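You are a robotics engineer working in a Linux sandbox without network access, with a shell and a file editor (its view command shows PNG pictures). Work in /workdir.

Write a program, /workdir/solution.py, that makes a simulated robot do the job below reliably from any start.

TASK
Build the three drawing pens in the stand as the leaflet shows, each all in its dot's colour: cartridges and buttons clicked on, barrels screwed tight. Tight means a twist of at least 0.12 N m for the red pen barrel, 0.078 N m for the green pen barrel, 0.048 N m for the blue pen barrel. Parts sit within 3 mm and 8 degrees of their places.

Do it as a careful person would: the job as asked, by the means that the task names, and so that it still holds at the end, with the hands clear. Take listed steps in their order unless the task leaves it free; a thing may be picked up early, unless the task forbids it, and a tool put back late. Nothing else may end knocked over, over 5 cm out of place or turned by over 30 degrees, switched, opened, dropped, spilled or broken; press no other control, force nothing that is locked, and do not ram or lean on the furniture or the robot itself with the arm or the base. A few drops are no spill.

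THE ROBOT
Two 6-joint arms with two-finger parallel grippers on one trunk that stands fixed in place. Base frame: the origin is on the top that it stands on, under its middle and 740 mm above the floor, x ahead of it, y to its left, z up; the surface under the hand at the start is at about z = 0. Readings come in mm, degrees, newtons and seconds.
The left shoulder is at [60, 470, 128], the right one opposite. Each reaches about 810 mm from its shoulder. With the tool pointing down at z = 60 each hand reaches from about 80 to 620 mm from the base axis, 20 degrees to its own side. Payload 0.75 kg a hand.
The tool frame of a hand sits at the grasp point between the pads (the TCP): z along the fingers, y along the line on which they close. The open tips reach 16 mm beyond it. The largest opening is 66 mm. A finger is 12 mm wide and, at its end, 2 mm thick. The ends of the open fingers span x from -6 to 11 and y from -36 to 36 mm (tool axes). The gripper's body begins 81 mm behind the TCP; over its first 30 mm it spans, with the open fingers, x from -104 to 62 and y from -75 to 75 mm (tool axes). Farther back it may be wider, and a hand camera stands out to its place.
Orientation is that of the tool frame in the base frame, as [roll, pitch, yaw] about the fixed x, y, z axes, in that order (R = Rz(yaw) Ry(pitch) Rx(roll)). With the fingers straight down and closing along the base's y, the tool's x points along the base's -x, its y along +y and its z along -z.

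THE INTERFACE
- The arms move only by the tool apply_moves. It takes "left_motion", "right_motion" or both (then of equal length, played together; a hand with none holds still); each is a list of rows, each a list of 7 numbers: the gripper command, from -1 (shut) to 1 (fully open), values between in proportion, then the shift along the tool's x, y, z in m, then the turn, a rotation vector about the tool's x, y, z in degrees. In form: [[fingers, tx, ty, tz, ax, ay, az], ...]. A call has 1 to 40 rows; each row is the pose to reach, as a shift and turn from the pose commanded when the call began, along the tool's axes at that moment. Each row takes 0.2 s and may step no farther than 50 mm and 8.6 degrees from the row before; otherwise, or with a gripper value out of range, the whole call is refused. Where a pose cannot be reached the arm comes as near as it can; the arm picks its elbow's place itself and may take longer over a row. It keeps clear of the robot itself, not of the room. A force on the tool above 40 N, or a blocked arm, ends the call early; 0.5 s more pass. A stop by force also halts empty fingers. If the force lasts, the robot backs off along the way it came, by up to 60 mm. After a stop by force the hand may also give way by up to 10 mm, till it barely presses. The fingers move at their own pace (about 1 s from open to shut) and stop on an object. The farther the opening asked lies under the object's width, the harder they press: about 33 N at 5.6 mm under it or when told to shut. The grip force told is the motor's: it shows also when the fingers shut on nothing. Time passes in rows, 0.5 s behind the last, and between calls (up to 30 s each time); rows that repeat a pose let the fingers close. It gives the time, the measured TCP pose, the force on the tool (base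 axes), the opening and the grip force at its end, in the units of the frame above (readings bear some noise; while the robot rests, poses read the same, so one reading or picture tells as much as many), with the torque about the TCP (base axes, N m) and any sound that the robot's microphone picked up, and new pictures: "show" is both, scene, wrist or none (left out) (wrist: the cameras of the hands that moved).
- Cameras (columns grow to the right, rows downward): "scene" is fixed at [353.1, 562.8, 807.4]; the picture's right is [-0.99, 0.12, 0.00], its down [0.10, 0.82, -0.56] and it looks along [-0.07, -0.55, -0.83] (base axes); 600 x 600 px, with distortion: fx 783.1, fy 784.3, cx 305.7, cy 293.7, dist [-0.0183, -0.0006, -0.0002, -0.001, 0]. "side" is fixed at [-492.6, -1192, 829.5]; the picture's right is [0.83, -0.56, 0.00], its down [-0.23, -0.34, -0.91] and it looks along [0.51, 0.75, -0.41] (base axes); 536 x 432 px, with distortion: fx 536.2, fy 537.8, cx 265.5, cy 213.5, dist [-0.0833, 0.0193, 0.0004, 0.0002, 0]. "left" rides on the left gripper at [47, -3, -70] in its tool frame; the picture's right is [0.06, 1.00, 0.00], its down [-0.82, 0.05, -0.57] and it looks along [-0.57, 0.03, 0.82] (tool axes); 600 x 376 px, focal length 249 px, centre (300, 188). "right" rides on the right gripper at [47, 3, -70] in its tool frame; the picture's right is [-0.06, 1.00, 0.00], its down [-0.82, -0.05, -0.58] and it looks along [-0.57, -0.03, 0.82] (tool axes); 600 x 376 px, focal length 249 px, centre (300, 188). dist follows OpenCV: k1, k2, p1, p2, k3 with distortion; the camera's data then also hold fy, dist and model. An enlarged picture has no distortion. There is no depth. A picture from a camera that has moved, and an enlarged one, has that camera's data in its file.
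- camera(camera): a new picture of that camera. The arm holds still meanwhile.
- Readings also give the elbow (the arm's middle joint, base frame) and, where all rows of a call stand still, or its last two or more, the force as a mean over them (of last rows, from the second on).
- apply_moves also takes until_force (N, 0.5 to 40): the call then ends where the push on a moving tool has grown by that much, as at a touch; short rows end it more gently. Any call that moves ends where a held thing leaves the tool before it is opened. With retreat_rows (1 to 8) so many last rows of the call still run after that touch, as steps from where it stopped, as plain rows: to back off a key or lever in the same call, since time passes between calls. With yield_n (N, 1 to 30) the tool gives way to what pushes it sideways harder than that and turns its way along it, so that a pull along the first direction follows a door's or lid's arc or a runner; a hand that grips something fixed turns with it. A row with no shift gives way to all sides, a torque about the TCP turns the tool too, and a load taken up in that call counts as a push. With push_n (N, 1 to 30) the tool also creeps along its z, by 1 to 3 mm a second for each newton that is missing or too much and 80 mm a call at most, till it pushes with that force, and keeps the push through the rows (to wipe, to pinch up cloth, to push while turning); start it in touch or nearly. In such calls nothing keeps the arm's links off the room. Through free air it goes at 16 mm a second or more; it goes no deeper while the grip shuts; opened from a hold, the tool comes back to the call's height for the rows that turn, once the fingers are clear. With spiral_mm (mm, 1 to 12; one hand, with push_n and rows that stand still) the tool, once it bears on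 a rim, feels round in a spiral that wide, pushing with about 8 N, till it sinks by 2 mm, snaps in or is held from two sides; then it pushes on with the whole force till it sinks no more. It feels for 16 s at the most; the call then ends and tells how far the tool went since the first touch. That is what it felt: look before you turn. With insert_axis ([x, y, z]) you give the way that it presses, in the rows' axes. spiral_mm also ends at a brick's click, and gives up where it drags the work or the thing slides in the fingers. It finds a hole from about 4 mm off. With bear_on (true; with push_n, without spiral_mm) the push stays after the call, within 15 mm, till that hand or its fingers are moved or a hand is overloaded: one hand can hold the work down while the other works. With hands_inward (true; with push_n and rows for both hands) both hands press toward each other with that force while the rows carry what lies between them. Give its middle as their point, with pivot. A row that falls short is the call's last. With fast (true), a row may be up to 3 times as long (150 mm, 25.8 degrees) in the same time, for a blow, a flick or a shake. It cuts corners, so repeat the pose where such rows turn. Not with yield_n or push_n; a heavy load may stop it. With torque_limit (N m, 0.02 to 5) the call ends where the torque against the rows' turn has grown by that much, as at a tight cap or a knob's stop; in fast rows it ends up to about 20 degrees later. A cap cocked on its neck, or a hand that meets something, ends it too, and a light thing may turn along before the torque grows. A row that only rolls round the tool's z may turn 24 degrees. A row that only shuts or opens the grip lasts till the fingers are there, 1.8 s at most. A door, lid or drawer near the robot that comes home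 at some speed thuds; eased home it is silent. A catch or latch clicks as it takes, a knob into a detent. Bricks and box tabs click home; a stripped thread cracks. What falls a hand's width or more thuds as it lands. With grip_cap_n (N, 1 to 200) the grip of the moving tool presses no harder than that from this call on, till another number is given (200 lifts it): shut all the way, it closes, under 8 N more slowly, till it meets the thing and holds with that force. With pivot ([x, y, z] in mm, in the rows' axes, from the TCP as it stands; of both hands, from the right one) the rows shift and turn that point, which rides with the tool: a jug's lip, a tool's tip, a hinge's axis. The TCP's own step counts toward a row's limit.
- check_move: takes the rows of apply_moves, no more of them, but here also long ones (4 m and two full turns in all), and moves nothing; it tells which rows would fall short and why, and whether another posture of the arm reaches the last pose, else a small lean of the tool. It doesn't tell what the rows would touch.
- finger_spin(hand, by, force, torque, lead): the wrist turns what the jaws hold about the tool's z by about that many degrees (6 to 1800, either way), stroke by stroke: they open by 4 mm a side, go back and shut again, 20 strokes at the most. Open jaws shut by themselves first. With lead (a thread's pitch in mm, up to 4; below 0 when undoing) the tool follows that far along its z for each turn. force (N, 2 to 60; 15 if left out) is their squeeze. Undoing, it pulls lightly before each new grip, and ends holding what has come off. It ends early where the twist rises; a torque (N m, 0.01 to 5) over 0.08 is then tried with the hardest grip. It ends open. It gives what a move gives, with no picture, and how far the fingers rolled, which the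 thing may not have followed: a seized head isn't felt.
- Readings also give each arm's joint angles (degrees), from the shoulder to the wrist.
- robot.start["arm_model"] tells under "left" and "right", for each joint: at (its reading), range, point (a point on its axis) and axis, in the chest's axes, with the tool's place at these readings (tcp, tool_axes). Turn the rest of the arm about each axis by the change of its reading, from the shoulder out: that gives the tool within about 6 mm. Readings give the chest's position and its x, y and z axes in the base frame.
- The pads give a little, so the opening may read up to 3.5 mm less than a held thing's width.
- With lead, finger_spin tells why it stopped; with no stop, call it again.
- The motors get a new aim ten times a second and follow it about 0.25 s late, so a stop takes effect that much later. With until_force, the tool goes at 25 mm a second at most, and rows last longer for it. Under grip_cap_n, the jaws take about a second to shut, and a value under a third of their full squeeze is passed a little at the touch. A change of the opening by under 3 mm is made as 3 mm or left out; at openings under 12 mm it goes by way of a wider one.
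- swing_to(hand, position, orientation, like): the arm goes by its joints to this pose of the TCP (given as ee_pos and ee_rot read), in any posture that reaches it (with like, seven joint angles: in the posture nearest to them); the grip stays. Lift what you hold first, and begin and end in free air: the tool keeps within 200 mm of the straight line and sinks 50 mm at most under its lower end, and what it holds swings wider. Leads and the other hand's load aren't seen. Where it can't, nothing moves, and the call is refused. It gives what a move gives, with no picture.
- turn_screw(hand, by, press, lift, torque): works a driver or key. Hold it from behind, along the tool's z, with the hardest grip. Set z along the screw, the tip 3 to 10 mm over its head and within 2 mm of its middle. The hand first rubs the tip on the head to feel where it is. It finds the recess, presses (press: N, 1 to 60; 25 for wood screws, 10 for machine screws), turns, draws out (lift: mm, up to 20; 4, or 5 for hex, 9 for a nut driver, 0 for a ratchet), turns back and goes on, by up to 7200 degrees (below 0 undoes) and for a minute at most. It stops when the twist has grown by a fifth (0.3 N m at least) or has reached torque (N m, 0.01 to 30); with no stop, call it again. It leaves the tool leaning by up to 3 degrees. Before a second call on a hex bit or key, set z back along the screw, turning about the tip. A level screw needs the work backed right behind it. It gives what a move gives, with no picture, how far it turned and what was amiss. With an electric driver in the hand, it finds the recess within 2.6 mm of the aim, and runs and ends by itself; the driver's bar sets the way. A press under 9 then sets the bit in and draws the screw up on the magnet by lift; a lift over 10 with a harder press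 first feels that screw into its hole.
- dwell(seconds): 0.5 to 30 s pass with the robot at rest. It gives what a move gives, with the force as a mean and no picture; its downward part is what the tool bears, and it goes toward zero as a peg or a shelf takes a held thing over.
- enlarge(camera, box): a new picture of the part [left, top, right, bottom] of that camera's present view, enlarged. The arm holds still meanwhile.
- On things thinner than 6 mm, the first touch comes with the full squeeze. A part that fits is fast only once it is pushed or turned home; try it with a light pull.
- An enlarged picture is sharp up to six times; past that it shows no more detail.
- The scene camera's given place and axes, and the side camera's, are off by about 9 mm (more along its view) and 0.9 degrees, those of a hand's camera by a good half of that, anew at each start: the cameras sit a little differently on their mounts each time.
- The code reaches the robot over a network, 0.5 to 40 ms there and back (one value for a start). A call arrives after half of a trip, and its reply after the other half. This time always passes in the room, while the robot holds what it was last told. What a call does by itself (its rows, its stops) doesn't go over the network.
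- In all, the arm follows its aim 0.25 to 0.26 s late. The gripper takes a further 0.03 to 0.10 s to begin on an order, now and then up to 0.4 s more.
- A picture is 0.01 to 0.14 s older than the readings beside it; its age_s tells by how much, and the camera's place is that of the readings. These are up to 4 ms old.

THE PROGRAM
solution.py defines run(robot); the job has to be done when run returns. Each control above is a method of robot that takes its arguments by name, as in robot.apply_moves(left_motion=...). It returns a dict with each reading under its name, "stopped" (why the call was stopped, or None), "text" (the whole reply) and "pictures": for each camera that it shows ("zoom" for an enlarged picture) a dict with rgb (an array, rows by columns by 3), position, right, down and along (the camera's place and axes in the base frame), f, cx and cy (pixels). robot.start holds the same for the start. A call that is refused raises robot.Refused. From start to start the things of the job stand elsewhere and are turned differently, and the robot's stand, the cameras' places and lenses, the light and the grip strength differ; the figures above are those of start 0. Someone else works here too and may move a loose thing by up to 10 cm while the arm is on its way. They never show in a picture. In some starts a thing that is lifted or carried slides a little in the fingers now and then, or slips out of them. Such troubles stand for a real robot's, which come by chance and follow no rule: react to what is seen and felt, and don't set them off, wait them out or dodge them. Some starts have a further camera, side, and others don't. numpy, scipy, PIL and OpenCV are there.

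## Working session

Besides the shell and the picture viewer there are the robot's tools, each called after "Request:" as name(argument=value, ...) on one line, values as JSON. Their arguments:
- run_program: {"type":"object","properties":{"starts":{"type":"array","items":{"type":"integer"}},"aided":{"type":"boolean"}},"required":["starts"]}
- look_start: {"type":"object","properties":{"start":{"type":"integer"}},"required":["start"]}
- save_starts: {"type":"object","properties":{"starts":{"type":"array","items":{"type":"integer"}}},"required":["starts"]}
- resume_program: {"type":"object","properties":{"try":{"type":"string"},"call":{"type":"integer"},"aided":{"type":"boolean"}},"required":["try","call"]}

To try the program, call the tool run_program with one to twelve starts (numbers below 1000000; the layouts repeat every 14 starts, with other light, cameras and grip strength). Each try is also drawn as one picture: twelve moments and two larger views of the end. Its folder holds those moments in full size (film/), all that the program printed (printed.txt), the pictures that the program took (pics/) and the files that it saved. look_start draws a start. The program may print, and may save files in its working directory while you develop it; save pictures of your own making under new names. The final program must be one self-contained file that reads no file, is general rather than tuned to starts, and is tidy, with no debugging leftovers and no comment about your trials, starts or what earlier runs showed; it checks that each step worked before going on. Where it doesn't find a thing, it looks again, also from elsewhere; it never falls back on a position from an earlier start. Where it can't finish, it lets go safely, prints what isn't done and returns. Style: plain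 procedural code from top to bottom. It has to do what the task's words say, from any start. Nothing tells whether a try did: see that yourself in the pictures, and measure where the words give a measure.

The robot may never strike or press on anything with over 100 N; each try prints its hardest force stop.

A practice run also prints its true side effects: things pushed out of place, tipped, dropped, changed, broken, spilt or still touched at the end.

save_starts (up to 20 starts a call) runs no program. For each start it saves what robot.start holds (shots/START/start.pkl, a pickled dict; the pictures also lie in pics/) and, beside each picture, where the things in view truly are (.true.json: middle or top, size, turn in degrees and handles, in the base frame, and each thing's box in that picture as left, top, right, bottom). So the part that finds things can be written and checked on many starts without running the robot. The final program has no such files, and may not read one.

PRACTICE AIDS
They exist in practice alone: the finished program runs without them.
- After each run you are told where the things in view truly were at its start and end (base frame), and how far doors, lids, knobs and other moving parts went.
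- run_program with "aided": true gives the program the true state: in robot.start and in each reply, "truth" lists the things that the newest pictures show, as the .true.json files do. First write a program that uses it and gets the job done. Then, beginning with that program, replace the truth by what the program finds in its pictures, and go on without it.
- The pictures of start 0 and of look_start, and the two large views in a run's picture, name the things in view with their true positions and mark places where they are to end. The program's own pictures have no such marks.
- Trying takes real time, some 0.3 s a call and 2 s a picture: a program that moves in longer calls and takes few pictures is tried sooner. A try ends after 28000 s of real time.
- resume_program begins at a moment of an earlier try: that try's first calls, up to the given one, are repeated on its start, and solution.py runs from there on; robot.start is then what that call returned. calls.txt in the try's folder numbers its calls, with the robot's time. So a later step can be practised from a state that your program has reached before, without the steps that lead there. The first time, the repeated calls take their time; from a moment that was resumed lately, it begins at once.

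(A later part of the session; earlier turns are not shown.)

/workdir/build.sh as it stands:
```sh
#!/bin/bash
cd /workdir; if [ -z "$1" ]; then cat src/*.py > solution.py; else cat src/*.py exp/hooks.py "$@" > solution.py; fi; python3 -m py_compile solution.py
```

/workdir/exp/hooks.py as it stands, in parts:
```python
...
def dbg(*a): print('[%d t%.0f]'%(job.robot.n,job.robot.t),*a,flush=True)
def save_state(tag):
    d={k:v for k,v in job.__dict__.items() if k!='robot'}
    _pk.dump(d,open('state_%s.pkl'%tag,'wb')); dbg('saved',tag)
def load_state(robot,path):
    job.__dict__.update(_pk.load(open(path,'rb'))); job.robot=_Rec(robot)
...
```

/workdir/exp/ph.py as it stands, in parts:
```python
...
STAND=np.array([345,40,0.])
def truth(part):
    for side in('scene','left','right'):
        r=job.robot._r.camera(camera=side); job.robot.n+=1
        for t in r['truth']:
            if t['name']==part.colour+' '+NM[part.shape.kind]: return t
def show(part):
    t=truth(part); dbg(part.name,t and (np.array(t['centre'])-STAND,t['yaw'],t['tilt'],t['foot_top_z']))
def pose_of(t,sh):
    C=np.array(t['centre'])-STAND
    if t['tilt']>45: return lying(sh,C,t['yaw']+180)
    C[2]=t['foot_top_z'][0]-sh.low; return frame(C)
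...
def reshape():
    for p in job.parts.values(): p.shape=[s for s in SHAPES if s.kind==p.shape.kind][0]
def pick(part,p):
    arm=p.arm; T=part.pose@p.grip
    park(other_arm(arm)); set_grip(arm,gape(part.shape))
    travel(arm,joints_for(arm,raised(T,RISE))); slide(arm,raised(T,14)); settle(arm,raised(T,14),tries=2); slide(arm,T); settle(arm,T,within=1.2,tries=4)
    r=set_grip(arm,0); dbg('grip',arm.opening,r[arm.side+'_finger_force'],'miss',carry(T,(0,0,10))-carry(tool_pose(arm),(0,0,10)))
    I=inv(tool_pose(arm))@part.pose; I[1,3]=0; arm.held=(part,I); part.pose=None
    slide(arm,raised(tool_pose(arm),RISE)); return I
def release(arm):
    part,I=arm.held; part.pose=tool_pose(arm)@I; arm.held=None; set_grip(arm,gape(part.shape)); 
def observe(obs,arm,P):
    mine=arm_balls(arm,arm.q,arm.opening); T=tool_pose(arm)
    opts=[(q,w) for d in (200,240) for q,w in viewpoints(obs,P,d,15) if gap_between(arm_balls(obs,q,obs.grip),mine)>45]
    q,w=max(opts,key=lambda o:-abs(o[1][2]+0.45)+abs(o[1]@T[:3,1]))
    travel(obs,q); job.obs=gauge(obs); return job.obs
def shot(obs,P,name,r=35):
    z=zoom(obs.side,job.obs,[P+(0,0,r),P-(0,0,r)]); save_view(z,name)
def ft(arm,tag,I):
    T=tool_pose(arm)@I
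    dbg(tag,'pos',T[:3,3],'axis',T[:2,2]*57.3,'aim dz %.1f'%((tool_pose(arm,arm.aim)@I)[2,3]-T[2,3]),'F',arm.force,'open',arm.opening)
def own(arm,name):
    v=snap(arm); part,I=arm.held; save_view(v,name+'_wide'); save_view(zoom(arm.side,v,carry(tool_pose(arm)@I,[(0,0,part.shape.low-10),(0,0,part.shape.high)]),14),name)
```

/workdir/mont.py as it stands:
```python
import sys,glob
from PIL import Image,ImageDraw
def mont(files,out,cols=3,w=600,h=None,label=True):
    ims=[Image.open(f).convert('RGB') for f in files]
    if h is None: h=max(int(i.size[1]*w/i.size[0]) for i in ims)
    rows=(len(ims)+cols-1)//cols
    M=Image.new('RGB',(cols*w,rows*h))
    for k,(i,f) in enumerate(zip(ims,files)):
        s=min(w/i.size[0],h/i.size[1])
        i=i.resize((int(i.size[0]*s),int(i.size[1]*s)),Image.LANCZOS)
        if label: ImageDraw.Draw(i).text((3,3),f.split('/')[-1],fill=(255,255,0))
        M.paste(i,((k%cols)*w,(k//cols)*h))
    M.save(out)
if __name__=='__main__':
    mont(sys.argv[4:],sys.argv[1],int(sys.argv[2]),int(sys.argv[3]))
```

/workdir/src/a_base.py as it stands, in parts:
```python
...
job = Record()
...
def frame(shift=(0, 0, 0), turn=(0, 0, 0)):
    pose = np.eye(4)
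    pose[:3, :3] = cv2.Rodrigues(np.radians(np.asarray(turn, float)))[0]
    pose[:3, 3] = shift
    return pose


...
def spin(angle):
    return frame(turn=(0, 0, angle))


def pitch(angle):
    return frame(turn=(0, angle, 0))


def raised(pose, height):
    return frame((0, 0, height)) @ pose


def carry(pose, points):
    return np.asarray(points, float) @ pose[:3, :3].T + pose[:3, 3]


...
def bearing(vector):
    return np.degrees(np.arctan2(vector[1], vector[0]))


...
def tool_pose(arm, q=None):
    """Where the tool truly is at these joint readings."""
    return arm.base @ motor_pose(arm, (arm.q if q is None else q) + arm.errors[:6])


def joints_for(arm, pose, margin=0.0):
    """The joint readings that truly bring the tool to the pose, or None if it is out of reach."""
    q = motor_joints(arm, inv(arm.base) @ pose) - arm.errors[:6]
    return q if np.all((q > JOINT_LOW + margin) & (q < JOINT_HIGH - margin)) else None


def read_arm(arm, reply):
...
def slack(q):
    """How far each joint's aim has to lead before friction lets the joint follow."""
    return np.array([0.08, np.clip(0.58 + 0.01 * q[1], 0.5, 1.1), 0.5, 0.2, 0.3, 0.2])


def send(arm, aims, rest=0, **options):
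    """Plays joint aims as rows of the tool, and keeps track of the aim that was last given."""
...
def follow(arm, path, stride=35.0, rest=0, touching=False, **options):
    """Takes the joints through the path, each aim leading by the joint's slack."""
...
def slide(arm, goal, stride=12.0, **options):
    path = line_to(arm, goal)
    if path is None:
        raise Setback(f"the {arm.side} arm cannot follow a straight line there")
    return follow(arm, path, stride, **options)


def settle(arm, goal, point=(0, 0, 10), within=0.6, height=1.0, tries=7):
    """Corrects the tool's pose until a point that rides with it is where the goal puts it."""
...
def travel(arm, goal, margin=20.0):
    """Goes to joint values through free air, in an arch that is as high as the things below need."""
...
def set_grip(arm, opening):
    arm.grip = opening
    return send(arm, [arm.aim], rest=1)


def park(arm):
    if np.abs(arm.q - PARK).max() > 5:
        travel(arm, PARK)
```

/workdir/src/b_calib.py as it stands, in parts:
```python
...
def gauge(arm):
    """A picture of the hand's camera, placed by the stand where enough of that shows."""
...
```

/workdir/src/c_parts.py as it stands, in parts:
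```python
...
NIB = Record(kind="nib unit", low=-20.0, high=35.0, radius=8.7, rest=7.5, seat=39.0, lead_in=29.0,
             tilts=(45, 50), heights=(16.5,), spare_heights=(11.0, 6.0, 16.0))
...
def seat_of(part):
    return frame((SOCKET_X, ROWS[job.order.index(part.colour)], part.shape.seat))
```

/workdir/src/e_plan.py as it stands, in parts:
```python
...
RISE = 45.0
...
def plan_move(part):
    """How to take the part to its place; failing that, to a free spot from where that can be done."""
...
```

```bash
cd /workdir && tail -1 runs/013_start9/calls.txt; cat > exp/e3.py <<'EOF'
def run(robot):
    load_state(robot,'/workdir/runs/013_start9/state_barrel.pkl'); reshape()
    part=job.parts['red','barrel']; part.pose=raised(seat_of(part),4)
    L,R=job.arms; arm=L
    az=bearing(seat_of(part)[:3,3]-carry(arm.base,arm.shoulder))
    T=frame(seat_of(part)[:3,3]+(0,0,68),(0,0,az))@pitch(180); dbg(joints_for(arm,T))
    set_grip(arm,26); travel(arm,joints_for(arm,raised(T,50))); gauge(arm); slide(arm,T); settle(arm,T); I=inv(T)@part.pose; ft(arm,'at',I)
    observe(R,L,seat_of(part)[:3,3]+(0,0,30)); shot(R,seat_of(part)[:3,3]+(0,0,30),'s0',60)
    save_state('pre')
    for k in range(5):
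        r=job.robot.finger_spin(hand='left',by=360,force=15,torque=0.13,lead=1.5); read_arm(arm,r); print({k:v for k,v in r.items() if k not in('text','pictures') and not k.startswith(('right','chest'))}); show(part)
        shot(R,seat_of(part)[:3,3]+(0,0,30),'t%d'%k,60)
EOF
./build.sh exp/ph.py exp/e3.py
```

```text
228 380.8 s apply_moves
```

Request:
resume_program(try="runs/013_start9", call=228, aided=true)

```text
start 9: the program ran to its end; ended at 535 s after 24 calls; force stops 0; side effects: dp barrel red is still touched; picture: runs/014_start9/film.png
truly, at the start (base frame, mm): red nib unit middle [472.0, 93.0, 20.0], turned -20.0 degrees; green nib unit middle [410.0, 145.0, 20.0], turned -59.0 degrees; blue nib unit middle [256.0, 78.0, 20.0], turned 162.0 degrees; red ink cartridge middle [395.0, 210.0, 40.0], turned -90.0 degrees; red pen barrel middle [395.0, -130.0, 55.0], turned -90.0 degrees; red end button middle [385.0, -296.0, 20.0], turned 77.0 degrees; green ink cartridge middle [395.0, 320.0, 40.0], turned -90.0 degrees; green pen barrel middle [395.0, -185.0, 55.0], turned -90.0 degrees; green end button middle [284.0, -101.0, 20.0], turned 83.0 degrees; blue ink cartridge middle [395.0, 265.0, 40.0], turned -90.0 degrees; blue pen barrel middle [395.0, -240.0, 55.0], turned -90.0 degrees; blue end button middle [257.0, -228.0, 20.0], turned 161.0 degrees
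truly, at the end (base frame, mm): red nib unit middle [353.0, 100.0, 47.0], turned -151.0 degrees; green nib unit middle [410.0, 145.0, 20.0], turned -59.0 degrees; blue nib unit middle [256.0, 78.0, 20.0], turned 162.0 degrees; red ink cartridge middle [350.0, 98.0, 91.0], turned -94.0 degrees; red pen barrel middle [349.0, 97.0, 104.0], turned 24.0 degrees; red end button middle [385.0, -296.0, 20.0], turned 77.0 degrees; green ink cartridge middle [395.0, 320.0, 40.0], turned -90.0 degrees; green pen barrel middle [395.0, -185.0, 55.0], turned -90.0 degrees; green end button middle [284.0, -101.0, 20.0], turned 83.0 degrees; blue ink cartridge middle [395.0, 265.0, 40.0], turned -90.0 degrees; blue pen barrel middle [395.0, -240.0, 55.0], turned -90.0 degrees; blue end button middle [257.0, -228.0, 20.0], turned 162.0 degrees; pen stand middle [345.0, 40.0, 30.0], turned -90.0 degrees; pen parts board middle [345.0, 40.0, 19.0], turned -90.0 degrees; drawing pen set leaflet middle [614.0, 9.0, 133.0], turned -89.0 degrees
[-174.1, -2.0, -50.7], 'left_force': [1.2, -0.3, 0.6], 'left_moment': [-0.2, -0.01, 0.18], 'left_opening': 13.3, 'left_finger_force': 13.3, 'left_joint angles': [55.7, 23.4, 0.0, 76.9, -6.2, 78.3, -173.7], 'left_elbow': [157.9, 327.1, 380.0], 'fingers rolled': 3.0, 'strokes': 3, 'truth': [{'name': 'red nib unit', 'centre': [353.0, 100.0, 47.0], 'size': [15.0, 17.0, 55.0], 'yaw': -151.0, 'tilt': 5, 'foot_top_z': [19.0, 75.0]}, {'name': 'green nib unit', 'centre': [410.0, 145.0, 20.0], 'size': [15.0, 17.0, 55.0], 'yaw': -59.0, 'tilt': 90, 'foot_top_z': [12.0, 27.0]}, {'name': 'blue nib unit', 'centre': [256.0, 78.0, 20.0], 'size': [15.0, 17.0, 55.0], 'yaw': 162.0, 'tilt': 90, 'foot_top_z': [12.0, 27.0]}, {'name': 'red ink cartridge', 'centre': [350.0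, 98.0, 91.0], 'size': [9.0, 9.0, 48.0], 'yaw': -94.0, 'tilt': 4, 'foot_top_z': [67.0, 116.0]}, {'name': 'red pen barrel', 'centre': [349.0, 97.0, 104.0], 'size': [14.0, 14.0, 78.0], 'yaw': 24.0, 'tilt': 5, 'foot_top_z': [64.0, 143.0]}, {'name': 'red end button', 'centre': [385.0, -296.0, 20.0], 'size': [14.0, 14.0, 15.0], 'yaw': 77.0, 'tilt': 0, 'foot_top_z': [12.0, 27.0]}, {'name': 'green ink cartridge', 'centre': [395.0, 320.0, 40.0], 'size': [9.0, 9.0, 48.0], 'yaw': -90.0, 'tilt': 0, 'foot_top_z': [16.0, 64.0]}, {'name': 'green pen barrel', 'centre': [395.0, -185.0, 55.0], 'size': [14.0, 14.0, 78.0], 'yaw': -90.0, 'tilt': 0, 'foot_top_z': [16.0, 94.0]}, {'name': 'green end button', 'centre': [284.0, -101.0, 20.0], 'size': [14.0, 14.0, 15.0], 'yaw': 83.0, 'tilt': 0, 'foot_top_z': [12.0, 27.0]}, {'name': 'blue ink cartridge', 'centre': [395.0, 265.0, 40.0], 'size': [9.0, 9.0, 48.0], 'yaw': -90.0, 'tilt': 0, 'foot_top_z': [16.0, 64.0]}, {'name': 'blue pen barrel', 'centre': [395.0, -240.0, 55.0], 'size': [14.0, 14.0, 78.0], 'yaw': -90.0, 'tilt': 0, 'foot_top_z': [16.0, 94.0]}, {'name': 'blue end button', 'centre': [257.0, -228.0, 20.0], 'size': [14.0, 14.0, 15.0], 'yaw': 162.0, 'tilt': 0, 'foot_top_z': [12.0, 27.0]}, {'name': 'pen stand', 'centre': [345.0, 40.0, 30.0], 'size': [190.0, 80.0, 36.0], 'yaw': -90.0, 'tilt': 0, 'foot_top_z': [12.0, 48.0]}, {'name': 'pen parts board', 'centre': [345.0, 40.0, 19.0], 'size': [680.0, 310.0, 38.0], 'yaw': -90.0, 'tilt': 0, 'foot_top_z': [0.0, 38.0]}, {'name': 'drawing pen set leaflet', 'centre': [614.0, 9.0, 133.0], 'size': [420.0, 193.0, 265.0], 'yaw': -89.0, 'tilt': 0, 'foot_top_z': [0.0, 265.0]}]}
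[23 t535] red barrel (array([  4.,  57., 104.]), 24.0, 5, [64.0, 143.0])
```

```bash
cd /workdir && d=runs/014_start9; sed "s/, 'truth'.*//" $d/printed.txt | cut -c1-700;  python3 mont.py v/a.png 3 600 $d/s0.png $d/t0.png $d/t1.png $d/t2.png $d/t3.png $d/t4.png
```

```text
[0 t0] [-53.01  23.53  76.7    1.77  77.82  -3.31]
[6 t392] at pos [ 8.22 60.06 64.18] axis [ 0.05 -0.02] aim dz 4.9 F [  9.4 -14.    1.4] open 26.1
[9 t400] saved pre
   [10 t427 finger_spin] the arm has no room for the strokes ['fingers rolled: 153.0', 'strokes: 5', 'stopped: the arm has no room for the strokes']
{'stopped': 'the arm has no room for the strokes', 'time_s': 427.4, 'left_ee_pos': [350.3, 92.7, 126.9], 'left_ee_rot': [-177.6, -2.4, -47.8], 'left_force': [1.2, -1.0, 1.5], 'left_moment': [-0.17, -0.01, 0.22], 'left_opening': 13.2, 'left_finger_force': 14.7, 'left_joint angles': [53.5, 23.3, 0.0, 77.1, -2.7, 77.5, -173.7], 'left_elbow': [163.0, 331.0, 380.0], 'fingers rolled': 153.0, 'strokes': 5
[11 t427] red barrel (array([  8.,  59., 103.]), 23.0, 1, [64.0, 142.0])
   [13 t470 finger_spin] the arm has no room for the strokes ['fingers rolled: 3.0', 'strokes: 3', 'stopped: the arm has no room for the strokes']
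{'stopped': 'the arm has no room for the strokes', 'time_s': 469.7, 'left_ee_pos': [346.9, 90.6, 126.1], 'left_ee_rot': [-176.4, -2.3, -49.0], 'left_force': [1.1, -1.9, 0.2], 'left_moment': [-0.18, -0.01, 0.22], 'left_opening': 13.3, 'left_finger_force': 13.3, 'left_joint angles': [54.5, 23.3, 0.0, 77.2, -3.9, 77.5, -173.7], 'left_elbow': [161.1, 329.1, 380.1], 'fingers rolled': 3.0, 'strokes': 3
[14 t470] red barrel (array([  5.,  58., 103.]), 24.0, 4, [64.0, 143.0])
   [16 t492 finger_spin] the arm has no room for the strokes ['fingers rolled: 3.0', 'strokes: 3', 'stopped: the arm has no room for the strokes']
{'stopped': 'the arm has no room for the strokes', 'time_s': 491.8, 'left_ee_pos': [346.3, 90.6, 127.6], 'left_ee_rot': [-176.3, -2.8, -39.3], 'left_force': [-2.9, 3.5, 0.1], 'left_moment': [-0.1, 0.0, 0.01], 'left_opening': 13.3, 'left_finger_force': 13.5, 'left_joint angles': [54.7, 23.3, 0.0, 76.9, -4.4, 78.0, -163.6], 'left_elbow': [160.1, 327.8, 380.1], 'fingers rolled': 3.0, 'strokes': 3
[17 t492] red barrel (array([  6.,  57., 104.]), 24.0, 3, [64.0, 143.0])
   [19 t513 finger_spin] the arm has no room for the strokes ['fingers rolled: 3.0', 'strokes: 3', 'stopped: the arm has no room for the strokes']
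{'stopped': 'the arm has no room for the strokes', 'time_s': 513.1, 'left_ee_pos': [345.0, 90.3, 127.6], 'left_ee_rot': [-174.8, -2.0, -50.2], 'left_force': [2.5, -2.9, 1.5], 'left_moment': [-0.02, 0.14, 0.2], 'left_opening': 13.2, 'left_finger_force': 13.7, 'left_joint angles': [55.3, 23.4, 0.0, 76.8, -5.5, 78.3, -173.7], 'left_elbow': [159.1, 326.9, 380.0], 'fingers rolled': 3.0, 'strokes': 3
[20 t513] red barrel (array([  5.,  57., 104.]), 24.0, 4, [64.0, 143.0])
   [22 t535 finger_spin] the arm has no room for the strokes ['fingers rolled: 3.0', 'strokes: 3', 'stopped: the arm has no room for the strokes']
{'stopped': 'the arm has no room for the strokes', 'time_s': 534.7, 'left_ee_pos': [344.4, 90.4, 127.6], 'left_ee_rot': [-174.1, -2.0, -50.7], 'left_force': [1.2, -0.3, 0.6], 'left_moment': [-0.2, -0.01, 0.18], 'left_opening': 13.3, 'left_finger_force': 13.3, 'left_joint angles': [55.7, 23.4, 0.0, 76.9, -6.2, 78.3, -173.7], 'left_elbow': [157.9, 327.1, 380.0], 'fingers rolled': 3.0, 'strokes': 3
[23 t535] red barrel (array([  4.,  57., 104.]), 24.0, 5, [64.0, 143.0])
```

View /workdir/v/a.png

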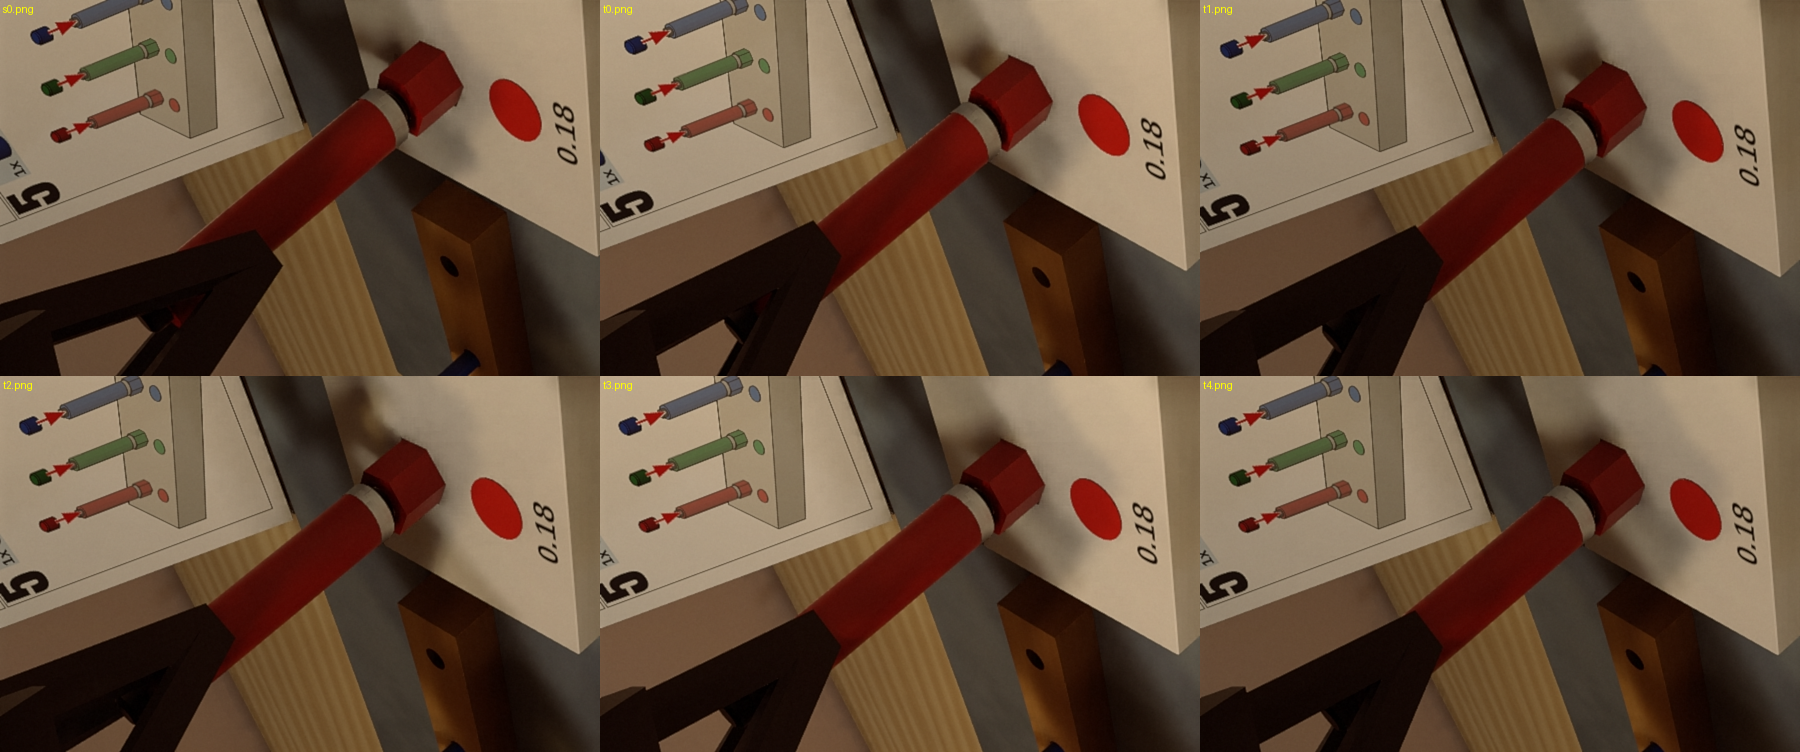

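```bash
cd /workdir
cat > exp/e3.py <<'EOF'
def roll(arm,by,step=20,rest=0,**o):
    n=int(np.ceil(abs(by)/step)); return send(arm,[arm.aim+np.eye(6)[5]*by*(i+1)/n for i in range(n)],rest,**o)
def run(robot):
    load_state(robot,'/workdir/runs/014_start9/state_pre.pkl'); reshape()
    part=job.parts['red','barrel']; L,R=job.arms; arm=L
    az=bearing(seat_of(part)[:3,3]-carry(arm.base,arm.shoulder))
    T=frame(seat_of(part)[:3,3]+(0,0,68),(0,0,az))@pitch(180)@spin(-150)
    for k in range(4):
        roll(arm,-152-arm.q[5]); settle(arm,T,tries=3)
        arm.grip=0; r=send(arm,[arm.aim],rest=1,grip_cap_n=10); dbg('grip',arm.opening,r['left_finger_force'],'t',r['time_s'])
        for j in range(8):
            r=roll(arm,38); dbg('q6 %.1f lag %.2f'%(arm.q[5],arm.aim[5]-arm.q[5]),'M',r['left_moment'],'F',arm.force,'tcp',tool_pose(arm)[:3,3],arm.opening,r['left_finger_force'])
            if k>=2 or j==7: show(part)
        set_grip(arm,26); show(part)
    save_state('screwed')
EOF
./build.sh exp/ph.py exp/e3.py
```

```text
(no output)
```

Request:
resume_program(try="runs/014_start9", call=237, aided=true)

```text
start 9: the program ran to its end; ended at 465 s after 78 calls; force stops 0; side effects: none; picture: runs/015_start9/film.png
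truly, at the start (base frame, mm): red nib unit middle [472.0, 93.0, 20.0], turned -20.0 degrees; green nib unit middle [410.0, 145.0, 20.0], turned -59.0 degrees; blue nib unit middle [256.0, 78.0, 20.0], turned 162.0 degrees; red ink cartridge middle [395.0, 210.0, 40.0], turned -90.0 degrees; red pen barrel middle [395.0, -130.0, 55.0], turned -90.0 degrees; red end button middle [385.0, -296.0, 20.0], turned 77.0 degrees; green ink cartridge middle [395.0, 320.0, 40.0], turned -90.0 degrees; green pen barrel middle [395.0, -185.0, 55.0], turned -90.0 degrees; green end button middle [284.0, -101.0, 20.0], turned 83.0 degrees; blue ink cartridge middle [395.0, 265.0, 40.0], turned -90.0 degrees; blue pen barrel middle [395.0, -240.0, 55.0], turned -90.0 degrees; blue end button middle [257.0, -228.0, 20.0], turned 161.0 degrees
truly, at the end (base frame, mm): red nib unit middle [353.0, 100.0, 48.0], turned -150.0 degrees; green nib unit middle [410.0, 145.0, 20.0], turned -59.0 degrees; blue nib unit middle [256.0, 78.0, 20.0], turned 162.0 degrees; red pen barrel middle [347.0, 105.0, 101.0], turned -169.0 degrees; red end button middle [385.0, -296.0, 20.0], turned 77.0 degrees; green ink cartridge middle [395.0, 320.0, 40.0], turned -90.0 degrees; green pen barrel middle [395.0, -185.0, 55.0], turned -90.0 degrees; green end button middle [284.0, -101.0, 20.0], turned 83.0 degrees; blue ink cartridge middle [395.0, 265.0, 40.0], turned -90.0 degrees; blue pen barrel middle [395.0, -240.0, 55.0], turned -90.0 degrees; blue end button middle [257.0, -228.0, 20.0], turned 161.0 degrees; pen stand middle [345.0, 40.0, 30.0], turned -90.0 degrees; pen parts board middle [345.0, 40.0, 19.0], turned -90.0 degrees; drawing pen set leaflet middle [614.0, 9.0, 133.0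], turned -89.0 degrees
.03, 0.05] F [ 2.3 -2.6  0.1] tcp [  7.87  60.55 130.19] 13.8 8.0
[45 t444] red barrel (array([  8.,  60., 103.]), 150.0, 0, [64.0, 142.0])
[46 t444] q6 36.1 lag 0.35 M [0.12, 0.09, 0.03] F [  8.3 -10.8  -0.7] tcp [  8.06  60.75 130.38] 13.8 7.7
[47 t444] red barrel (array([  8.,  60., 103.]), 112.0, 0, [64.0, 142.0])
[48 t446] q6 73.8 lag 0.74 M [-0.17, 0.07, 0.04] F [ 5.9 -7.7 -0.1] tcp [  8.36  60.96 130.47] 13.8 7.4
[49 t446] red barrel (array([  8.,  61., 103.]), 74.0, 1, [64.0, 142.0])
[50 t446] q6 112.1 lag 0.34 M [0.03, 0.17, 0.03] F [  7.  -10.   -0.1] tcp [  8.46  61.06 130.67] 13.8 7.7
[51 t446] red barrel (array([  8.,  61., 104.]), 36.0, 1, [64.0, 143.0])
[52 t447] q6 150.0 lag 0.46 M [0.18, 0.08, -0.02] F [ 7.2 -9.2 -2.1] tcp [  8.46  60.96 130.86] 13.7 9.6
[53 t447] red barrel (array([  8.,  61., 104.]), -1.0, 1, [65.0, 143.0])
[55 t448] red barrel (array([  8.,  60., 101.]), 4.0, 0, [62.0, 140.0])
[60 t456] grip 13.8 7.8 t 456.0
[61 t457] q6 -116.0 lag 0.50 M [-0.07, -0.1, 0.0] F [ 7.1 -8.3 -0.8] tcp [  7.96  60.83 127.9 ] 13.8 8.1
[62 t457] red barrel (array([  8.,  60., 101.]), -33.0, 1, [62.0, 140.0])
[63 t458] q6 -77.8 lag 0.33 M [0.04, -0.13, 0.01] F [  8.6 -10.1  -1.2] tcp [  7.96  60.82 127.99] 13.9 7.6
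[64 t458] red barrel (array([  8.,  61., 101.]), -71.0, 1, [62.0, 140.0])
[65 t459] q6 -39.8 lag 0.30 M [-0.11, 0.0, 0.0] F [ 6.8 -8.7 -0.7] tcp [  7.87  60.82 127.98] 13.8 8.2
[66 t459] red barrel (array([  8.,  61., 101.]), -110.0, 1, [62.0, 140.0])
[67 t460] q6 -2.1 lag 0.58 M [0.03, 0.0, 0.04] F [ 8.4 -8.4 -0.2] tcp [  7.87  60.83 127.88] 13.8 8.1
[68 t460] red barrel (array([  8.,  61., 101.]), -147.0, 1, [62.0, 140.0])
[69 t461] q6 35.6 lag 0.90 M [0.04, 0.13, 0.08] F [  8.8 -10.8   0.4] tcp [  7.97  60.94 127.86] 13.7 7.5
[70 t461] red barrel (array([  8.,  61., 101.]), -169.0, 1, [62.0, 140.0])
[71 t462] q6 73.6 lag 0.89 M [-0.16, -0.12, 0.08] F [ 8.1 -8.9  0.3] tcp [  8.28  60.94 127.84] 13.9 10.5
[72 t462] red barrel (array([  8.,  60., 101.]), -177.0, 0, [62.0, 140.0])
[73 t463] q6 111.8 lag 0.73 M [0.11, -0.06, 0.0] F [  9.3 -12.9  -0.1] tcp [  8.66  61.72 127.84] 12.9 7.8
[74 t463] red barrel (array([  5.,  61., 101.]), -176.0, 3, [61.0, 140.0])
[75 t464] q6 150.2 lag 0.29 M [0.12, 0.16, 0.04] F [ 10.8 -13.1   1.3] tcp [  7.47  61.43 127.76] 1.9 0.0
[76 t464] red barrel (array([ -1.,  65., 100.]), -169.0, 11, [60.0, 140.0])
[78 t465] red barrel (array([  2.,  65., 101.]), -169.0, 8, [61.0, 141.0])
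[78 t465] saved screwed
```

```bash
cd /workdir && cut -c1-170 runs/015_start9/printed.txt | head -48
```

```text
[5 t407] grip 13.3 9.6 t 407.2
[6 t408] q6 -116.2 lag 0.68 M [-0.32, -0.1, 0.04] F [-8.3 10.3  0.4] tcp [  8.47  60.27 128.59] 13.3 9.3
[7 t409] q6 -78.5 lag 0.98 M [0.07, 0.12, 0.01] F [-1.5  2.   0.4] tcp [  8.68  60.17 128.59] 13.3 9.5
[8 t410] q6 -40.4 lag 0.86 M [-0.24, -0.15, 0.04] F [-3.4  4.3  0.2] tcp [  8.78  59.98 128.47] 13.3 9.2
[9 t411] q6 -2.2 lag 0.64 M [-0.01, -0.01, 0.01] F [-2.1  3.1 -0.4] tcp [  8.68  59.97 128.48] 13.3 9.0
[10 t412] q6 36.0 lag 0.49 M [0.19, 0.14, 0.03] F [ 0.5 -1.1  2.4] tcp [  8.68  59.96 128.39] 13.3 10.2
[11 t413] q6 73.6 lag 0.89 M [0.16, 0.02, 0.01] F [-1.   0.6  1.2] tcp [  8.58  59.97 128.39] 13.3 9.9
[12 t414] q6 112.0 lag 0.46 M [0.24, 0.05, 0.01] F [0.7 0.1 3. ] tcp [  8.57  59.86 128.4 ] 13.3 9.1
[13 t415] q6 149.9 lag 0.64 M [0.29, 0.08, 0.01] F [ 0.4 -1.1  2.8] tcp [  8.58  59.77 128.29] 13.3 9.7
[14 t415] red barrel (array([  9.,  59., 103.]), -132.0, 1, [64.0, 142.0])
[16 t416] red barrel (array([  8.,  60., 103.]), -130.0, 0, [64.0, 142.0])
[21 t424] grip 13.7 9.4 t 423.5
[22 t425] q6 -115.4 lag 0.28 M [0.3, 0.2, 0.02] F [ 3.3 -4.6  0.4] tcp [  7.69  59.49 130.97] 13.7 9.3
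[23 t426] q6 -77.7 lag 0.57 M [-0.13, -0.03, 0.04] F [-0.7  1.4  0.2] tcp [  7.78  59.39 131.48] 13.7 8.9
[24 t426] q6 -39.8 lag 0.66 M [0.24, 0.18, 0.03] F [  9.1 -12.2   0.4] tcp [  8.79  58.89 131.63] 13.7 9.3
[25 t427] q6 -1.3 lag 0.16 M [0.22, 0.06, 0.0] F [  8.7 -11.7  -0.7] tcp [  8.68  58.89 131.75] 13.7 8.8
[26 t428] q6 36.7 lag 0.17 M [0.05, 0.02, 0.03] F [ 5.5 -9.7 -0.5] tcp [  8.59  58.89 131.84] 13.7 8.8
[27 t429] q6 74.4 lag 0.47 M [-0.05, 0.1, 0.06] F [ 1.5 -3.6 -3.3] tcp [  8.29  58.9  131.95] 13.7 9.2
[28 t430] q6 112.3 lag 0.58 M [0.13, -0.01, 0.03] F [ 6.6 -7.5 -0.8] tcp [  8.59  59.1  132.13] 13.7 8.6
[29 t431] q6 150.4 lag 0.52 M [-0.29, -0.05, 0.06] F [ 3.2 -3.7 -3. ] tcp [  8.88  59.59 132.14] 13.3 7.7
[30 t431] red barrel (array([  8.,  60., 105.]), -65.0, 0, [66.0, 144.0])
[32 t432] red barrel (array([  8.,  60., 102.]), -60.0, 0, [63.0, 141.0])
[37 t440] grip 13.8 7.7 t 439.9
[38 t441] q6 -115.9 lag 0.41 M [-0.17, -0.3, 0.01] F [ 1.6 -1.4 -1.2] tcp [  7.57  60.16 129.5 ] 13.8 7.3
[39 t441] red barrel (array([  8.,  60., 102.]), -98.0, 0, [63.0, 141.0])
[40 t442] q6 -78.4 lag 0.86 M [0.0, 0.09, 0.02] F [ 6.6 -8.2  0.1] tcp [  7.67  60.16 129.78] 13.8 7.5
[41 t442] red barrel (array([  8.,  60., 103.]), -135.0, 0, [64.0, 142.0])
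[42 t443] q6 -39.8 lag 0.31 M [0.02, -0.11, 0.02] F [ 2.2 -5.   0.2] tcp [  7.67  60.25 129.89] 13.8 7.6
[43 t443] red barrel (array([  8.,  60., 103.]), -173.0, 0, [64.0, 142.0])
[44 t444] q6 -2.1 lag 0.62 M [-0.17, -0.03, 0.05] F [ 2.3 -2.6  0.1] tcp [  7.87  60.55 130.19] 13.8 8.0
[45 t444] red barrel (array([  8.,  60., 103.]), 150.0, 0, [64.0, 142.0])
[46 t444] q6 36.1 lag 0.35 M [0.12, 0.09, 0.03] F [  8.3 -10.8  -0.7] tcp [  8.06  60.75 130.38] 13.8 7.7
[47 t444] red barrel (array([  8.,  60., 103.]), 112.0, 0, [64.0, 142.0])
[48 t446] q6 73.8 lag 0.74 M [-0.17, 0.07, 0.04] F [ 5.9 -7.7 -0.1] tcp [  8.36  60.96 130.47] 13.8 7.4
[49 t446] red barrel (array([  8.,  61., 103.]), 74.0, 1, [64.0, 142.0])
[50 t446] q6 112.1 lag 0.34 M [0.03, 0.17, 0.03] F [  7.  -10.   -0.1] tcp [  8.46  61.06 130.67] 13.8 7.7
[51 t446] red barrel (array([  8.,  61., 104.]), 36.0, 1, [64.0, 143.0])
[52 t447] q6 150.0 lag 0.46 M [0.18, 0.08, -0.02] F [ 7.2 -9.2 -2.1] tcp [  8.46  60.96 130.86] 13.7 9.6
[53 t447] red barrel (array([  8.,  61., 104.]), -1.0, 1, [65.0, 143.0])
[55 t448] red barrel (array([  8.,  60., 101.]), 4.0, 0, [62.0, 140.0])
[60 t456] grip 13.8 7.8 t 456.0
[61 t457] q6 -116.0 lag 0.50 M [-0.07, -0.1, 0.0] F [ 7.1 -8.3 -0.8] tcp [  7.96  60.83 127.9 ] 13.8 8.1
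[62 t457] red barrel (array([  8.,  60., 101.]), -33.0, 1, [62.0, 140.0])
[63 t458] q6 -77.8 lag 0.33 M [0.04, -0.13, 0.01] F [  8.6 -10.1  -1.2] tcp [  7.96  60.82 127.99] 13.9 7.6
[64 t458] red barrel (array([  8.,  61., 101.]), -71.0, 1, [62.0, 140.0])
[65 t459] q6 -39.8 lag 0.30 M [-0.11, 0.0, 0.0] F [ 6.8 -8.7 -0.7] tcp [  7.87  60.82 127.98] 13.8 8.2
[66 t459] red barrel (array([  8.,  61., 101.]), -110.0, 1, [62.0, 140.0])
[67 t460] q6 -2.1 lag 0.58 M [0.03, 0.0, 0.04] F [ 8.4 -8.4 -0.2] tcp [  7.87  60.83 127.88] 13.8 8.1
```

```bash
cd /workdir
cat >> exp/ph.py <<'EOF'
KP=np.array([43,265,227,10,37.1,10.4])
def roll(arm,by,step=20,rest=0,dq=0,**o):
    n=int(np.ceil(abs(by)/step)); return send(arm,[arm.aim+(np.eye(6)[5]*by+dq)*(i+1)/n for i in range(n)],rest,**o)
def jz(arm,q,point):
    z=lambda q:carry(tool_pose(arm,q),point)[2]
    return np.array([(z(q+0.01*e)-z(q)) for e in np.eye(6)])/np.radians(0.01)/1000
def press(arm,q,point,F): return np.degrees(-F*jz(arm,q,point)/KP)
EOF
cat > exp/e3.py <<'EOF'
def run(robot):
    load_state(robot,'/workdir/runs/014_start9/state_pre.pkl'); reshape()
    part=job.parts['red','barrel']; L,R=job.arms; arm=L
    az=bearing(seat_of(part)[:3,3]-carry(arm.base,arm.shoulder))
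    T=frame(seat_of(part)[:3,3]+(0,0,66),(0,0,az))@pitch(180)@spin(-150)@frame((-1,0,0))
    for k in range(4):
        roll(arm,-152-arm.q[5]); slide(arm,raised(T,8)); slide(arm,T)
        arm.grip=0; r=send(arm,[arm.aim],rest=1); dbg('grip',arm.opening,r['left_finger_force'],'t',r['time_s'],tool_pose(arm)[:3,3])
        send(arm,[arm.aim+press(arm,arm.q,(0,0,0),3)])
        for by in ([150,150] if k<3 else [60]+[8]*28):
            r=roll(arm,by,rest=2); t=truth(part); dbg('q6 %.1f lag %.2f'%(arm.q[5],arm.aim[5]-arm.q[5]),'Mz',r['left_moment'][2],'tcp',tool_pose(arm)[:3,3],arm.opening,r['left_finger_force'],np.array(t['centre'])-STAND,t['yaw'],t['tilt'],'slip %.0f'%((arm.q[5]+t['yaw'])%360))
        follow(arm,[arm.q]); set_grip(arm,26); show(part)
    save_state('screwed')
EOF
./build.sh exp/ph.py exp/e3.py
```

```text
(no output)
```

Request:
resume_program(try="runs/014_start9", call=237, aided=true)

```text
start 9: the program ran to its end; ended at 484 s after 102 calls; force stops 0; side effects: none; picture: runs/016_start9/film.png
truly, at the start (base frame, mm): red nib unit middle [472.0, 93.0, 20.0], turned -20.0 degrees; green nib unit middle [410.0, 145.0, 20.0], turned -59.0 degrees; blue nib unit middle [256.0, 78.0, 20.0], turned 162.0 degrees; red ink cartridge middle [395.0, 210.0, 40.0], turned -90.0 degrees; red pen barrel middle [395.0, -130.0, 55.0], turned -90.0 degrees; red end button middle [385.0, -296.0, 20.0], turned 77.0 degrees; green ink cartridge middle [395.0, 320.0, 40.0], turned -90.0 degrees; green pen barrel middle [395.0, -185.0, 55.0], turned -90.0 degrees; green end button middle [284.0, -101.0, 20.0], turned 83.0 degrees; blue ink cartridge middle [395.0, 265.0, 40.0], turned -90.0 degrees; blue pen barrel middle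 [395.0, -240.0, 55.0], turned -90.0 degrees; blue end button middle [257.0, -228.0, 20.0], turned 161.0 degrees
truly, at the end (base frame, mm): red nib unit middle [353.0, 100.0, 47.0], turned -151.0 degrees; green nib unit middle [410.0, 145.0, 20.0], turned -59.0 degrees; blue nib unit middle [256.0, 78.0, 20.0], turned 162.0 degrees; red pen barrel middle [353.0, 100.0, 100.0], turned 170.0 degrees; red end button middle [385.0, -296.0, 20.0], turned 77.0 degrees; green ink cartridge middle [395.0, 320.0, 40.0], turned -90.0 degrees; green pen barrel middle [395.0, -185.0, 55.0], turned -90.0 degrees; green end button middle [284.0, -101.0, 20.0], turned 83.0 degrees; blue ink cartridge middle [395.0, 265.0, 40.0], turned -90.0 degrees; blue pen barrel middle [395.0, -240.0, 55.0], turned -90.0 degrees; blue end button middle [257.0, -228.0, 20.0], turned 161.0 degrees; pen stand middle [345.0, 40.0, 30.0], turned -90.0 degrees; pen parts board middle [345.0, 40.0, 19.0], turned -90.0 degrees; drawing pen set leaflet middle [614.0, 9.0, 133.0], turned -89.0 degrees
 125.03] 13.0 33.2 [  7.  61. 100.] -107.0 1 slip 207
[57 t458] q6 -37.5 lag 0.40 Mz 0.07 tcp [  8.58  61.21 125.03] 13.0 33.0 [  7.  61. 100.] -116.0 2 slip 207
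[59 t459] q6 -29.4 lag 0.36 Mz 0.03 tcp [  8.57  61.1  125.04] 13.0 33.3 [  7.  62. 100.] -124.0 2 slip 207
[61 t460] q6 -21.2 lag 0.20 Mz 0.02 tcp [  8.48  61.1  124.94] 13.0 33.1 [  7.  62. 100.] -133.0 2 slip 206
[63 t462] q6 -13.1 lag 0.06 Mz 0.07 tcp [  8.47  61.1  124.94] 13.0 32.3 [  7.  62. 100.] -141.0 2 slip 206
[65 t463] q6 -5.5 lag 0.42 Mz 0.03 tcp [  8.48  61.11 124.94] 13.0 32.6 [  7.  62. 100.] -148.0 2 slip 207
[67 t464] q6 2.5 lag 0.47 Mz 0.06 tcp [  8.37  61.2  124.95] 13.0 32.4 [  7.  62. 100.] -157.0 2 slip 205
[69 t465] q6 10.7 lag 0.20 Mz 0.05 tcp [  8.27  61.3  124.85] 13.0 32.7 [  8.  62. 100.] -165.0 2 slip 206
[71 t466] q6 18.4 lag 0.50 Mz 0.07 tcp [  8.27  61.3  124.84] 13.0 33.0 [  8.  62. 100.] -173.0 2 slip 205
[73 t467] q6 26.4 lag 0.58 Mz 0.09 tcp [  8.27  61.5  124.86] 13.0 33.5 [  8.  63. 100.] 179.0 3 slip 205
[75 t468] q6 34.0 lag 0.97 Mz 0.16 tcp [  8.37  61.4  124.76] 13.0 33.1 [  8.  63. 100.] 172.0 3 slip 206
[77 t469] q6 41.6 lag 1.31 Mz 0.26 tcp [  8.47  61.39 124.76] 13.0 32.9 [  9.  63. 100.] 164.0 3 slip 206
[79 t471] q6 49.3 lag 1.60 Mz 0.21 tcp [  8.28  60.61 124.86] 13.0 33.3 [  9.  62. 100.] 158.0 2 slip 207
[81 t472] q6 57.7 lag 1.20 Mz 0.23 tcp [  8.27  61.11 124.88] 13.2 32.8 [  8.  62. 100.] 158.0 1 slip 216
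[83 t473] q6 66.5 lag 0.46 Mz 0.1 tcp [  8.57  61.61 124.86] 12.9 32.8 [  8.  61. 100.] 161.0 1 slip 227
[85 t474] q6 73.7 lag 1.20 Mz 0.17 tcp [  8.77  61.4  124.66] 12.8 32.4 [  8.  61. 100.] 160.0 0 slip 234
[87 t475] q6 81.3 lag 1.62 Mz 0.24 tcp [  8.87  61.4  124.63] 12.8 32.7 [  8.  60. 100.] 157.0 0 slip 238
[89 t476] q6 89.2 lag 1.76 Mz 0.24 tcp [  9.17  61.69 124.53] 13.0 32.5 [  8.  60. 100.] 156.0 0 slip 245
[91 t477] q6 98.1 lag 0.87 Mz 0.13 tcp [ 10.17  61.91 124.69] 12.8 32.9 [  8.  60. 100.] 159.0 0 slip 257
[93 t478] q6 105.6 lag 1.35 Mz 0.19 tcp [ 10.95  62.68 124.48] 12.4 33.2 [  7.  61. 100.] 159.0 1 slip 265
[95 t480] q6 114.5 lag 0.50 Mz 0.01 tcp [ 11.25  62.79 124.58] 11.5 33.1 [  6.  61. 100.] 164.0 2 slip 278
[97 t481] q6 122.3 lag 0.65 Mz 0.12 tcp [ 11.45  62.68 124.57] 10.9 32.9 [  6.  62. 100.] 164.0 3 slip 286
[99 t482] q6 130.5 lag 0.49 Mz 0.05 tcp [ 11.35  62.39 124.67] 10.3 33.1 [  5.  62. 100.] 164.0 4 slip 294
[102 t484] red barrel (array([  8.,  60., 100.]), 170.0, 0, [61.0, 139.0])
[102 t484] saved screwed
```

```bash
cd /workdir && cut -c1-170 runs/016_start9/printed.txt | head -16
```

```text
[4 t406] grip 12.8 32.8 t 405.7 [  7.67  60.49 124.79]
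[7 t409] q6 -3.9 lag 0.79 Mz 0.07 tcp [  8.57  60.28 124.05] 12.8 32.7 [  8.  61. 103.] 22.0 1 slip 18
[9 t412] q6 146.3 lag 0.60 Mz 0.03 tcp [  8.18  60.08 123.67] 12.8 33.0 [  9.  60. 103.] -129.0 1 slip 17
[12 t414] red barrel (array([  8.,  60., 103.]), -128.0, 0, [64.0, 142.0])
[16 t420] grip 13.0 33.2 t 419.9 [  9.14  63.25 125.15]
[19 t423] q6 -3.7 lag 0.29 Mz 0.02 tcp [  8.57  60.79 124.66] 13.0 33.0 [  7.  62. 102.] 86.0 3 slip 82
[21 t426] q6 146.2 lag 0.37 Mz 0.01 tcp [  9.06  61.18 124.15] 12.9 32.7 [ 11.  60. 102.] -62.0 3 slip 84
[24 t428] red barrel (array([  8.,  60., 102.]), -60.0, 0, [63.0, 141.0])
[28 t434] grip 13.2 33.3 t 434.0 [  8.07  60.02 126.3 ]
[31 t437] q6 -3.6 lag 0.18 Mz 0.01 tcp [  7.99  59.74 126.06] 13.2 33.1 [  8.  60. 101.] 150.0 0 slip 146
[33 t440] q6 146.3 lag 0.24 Mz 0.03 tcp [  8.09  59.93 125.58] 13.2 33.0 [  8.  60. 101.] 0.0 0 slip 146
[36 t442] red barrel (array([  8.,  60., 101.]), 0.0, 0, [62.0, 140.0])
[40 t448] grip 13.0 32.6 t 448.0 [  7.37  62.   125.64]
[43 t450] q6 -93.6 lag 0.51 Mz 0.03 tcp [  8.58  61.91 125.51] 13.0 32.7 [  7.  60. 100.] -59.0 1 slip 207
[45 t451] q6 -85.3 lag 0.29 Mz 0.01 tcp [  8.87  61.71 125.51] 13.0 33.0 [  7.  61. 100.] -67.0 1 slip 208
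[47 t452] q6 -77.6 lag 0.58 Mz 0.09 tcp [  8.87  61.61 125.43] 13.0 33.1 [  7.  61. 100.] -75.0 1 slip 207
```

```bash
cd /workdir && tail -1 runs/016_start9/calls.txt
cat >> exp/ph.py <<'EOF'
def push(arm,part,S,I,forces):
    pt=I[:3,3]; corr=np.zeros(6)
    for F in forces:
        now=tool_pose(arm)@I; G=S.copy(); G[2,3]=now[2,3]-1; q=joints_for(arm,G@inv(I),-5)
        down=-np.sign(jz(arm,q,pt))*slack(q)*(0,1,1,0,0,0)
        r=send(arm,list(np.linspace(arm.aim,q+down+press(arm,q,pt,F),3)[1:])); ft(arm,'F%d'%F,I); dbg('   dq',arm.q-joints_for(arm,raised(G,(tool_pose(arm)@I)[2,3]-G[2,3])@inv(I),-5))
        if 'snap' in r['text']: break
    send(arm,list(np.linspace(arm.aim,arm.q,3)[1:]))
def build(part,forces=()):
    p=plan_move(part); arm=p.arm
    if not p.final:
        I=pick(part,p)
        travel(arm,joints_for(arm,raised(p.target,RISE))); slide(arm,raised(p.target,8)); slide(arm,p.target); settle(arm,p.target,within=3,tries=3); release(arm); slide(arm,raised(p.target,RISE))
        part.pose=pose_of(truth(part),NIB); p=plan_move(part); arm=p.arm
    I=pick(part,p); S=p.target@inv(p.grip); sh=part.shape; dbg(part.name,arm.side,joints_for(arm,p.target))
    travel(arm,joints_for(arm,raised(p.target,sh.lead_in+18))); gauge(arm)
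    H=raised(S@inv(I),sh.lead_in+3); slide(arm,H); settle(arm,H,I[:3,3]); ft(arm,'hover',I); show(part); own(arm,'hover_'+part.name)
    if sh is NIB: H=raised(S@inv(I),12); slide(arm,H); settle(arm,H,I[:3,3]); ft(arm,'hover',I)
    slide(arm,raised(S@inv(I),3),touching=True); ft(arm,'in',I); show(part)
    push(arm,part,S,I,forces); show(part)
    release(arm); slide(arm,tool_pose(arm)@frame((0,0,-45))); show(part); part.pose=seat_of(part)
EOF
cat > exp/e3.py <<'EOF'
def run(robot):
    load_state(robot,'/workdir/runs/016_start9/state_screwed.pkl'); reshape()
    L,R=job.arms; slide(L,raised(tool_pose(L),60)); job.parts['red','barrel'].pose=seat_of(job.parts['red','barrel'])
    build(job.parts['red','button'],range(4,40,4))
    build(job.parts['blue','nib unit'],(2,))
    build(job.parts['blue','cartridge'],range(4,40,4))
    part=job.parts['blue','barrel']; build(part)
    arm=R; park(L)
    az=bearing(seat_of(part)[:3,3]-carry(arm.base,arm.shoulder))
    T=frame(seat_of(part)[:3,3]+(0,0,66),(0,0,az))@pitch(180)@spin(-150)@frame((-1,0,0))
    set_grip(arm,26); travel(arm,joints_for(arm,raised(T,50))); gauge(arm)
    for k in range(4):
        roll(arm,-152-arm.q[5]); slide(arm,raised(T,8)); slide(arm,T)
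        arm.grip=0; r=send(arm,[arm.aim],rest=1); dbg('grip',arm.opening,r['right_finger_force'],'t',r['time_s'],tool_pose(arm)[:3,3])
        send(arm,[arm.aim+press(arm,arm.q,(0,0,0),3)])
        if k==3: save_state('last'); break
        for by in [150,150]:
            r=roll(arm,by,step=6,torque_limit=0.05); t=truth(part); dbg('q6 %.1f lag %.2f'%(arm.q[5],arm.aim[5]-arm.q[5]),'Mz',r['right_moment'][2],'tcp',tool_pose(arm)[:3,3],arm.opening,np.array(t['centre'])-STAND,t['yaw'],t['tilt'],'slip %.0f'%((arm.q[5]+t['yaw'])%360))
        follow(arm,[arm.q]); set_grip(arm,26); show(part)
EOF
./build.sh exp/ph.py exp/e3.py
```

```text
339 483.8 s camera
```

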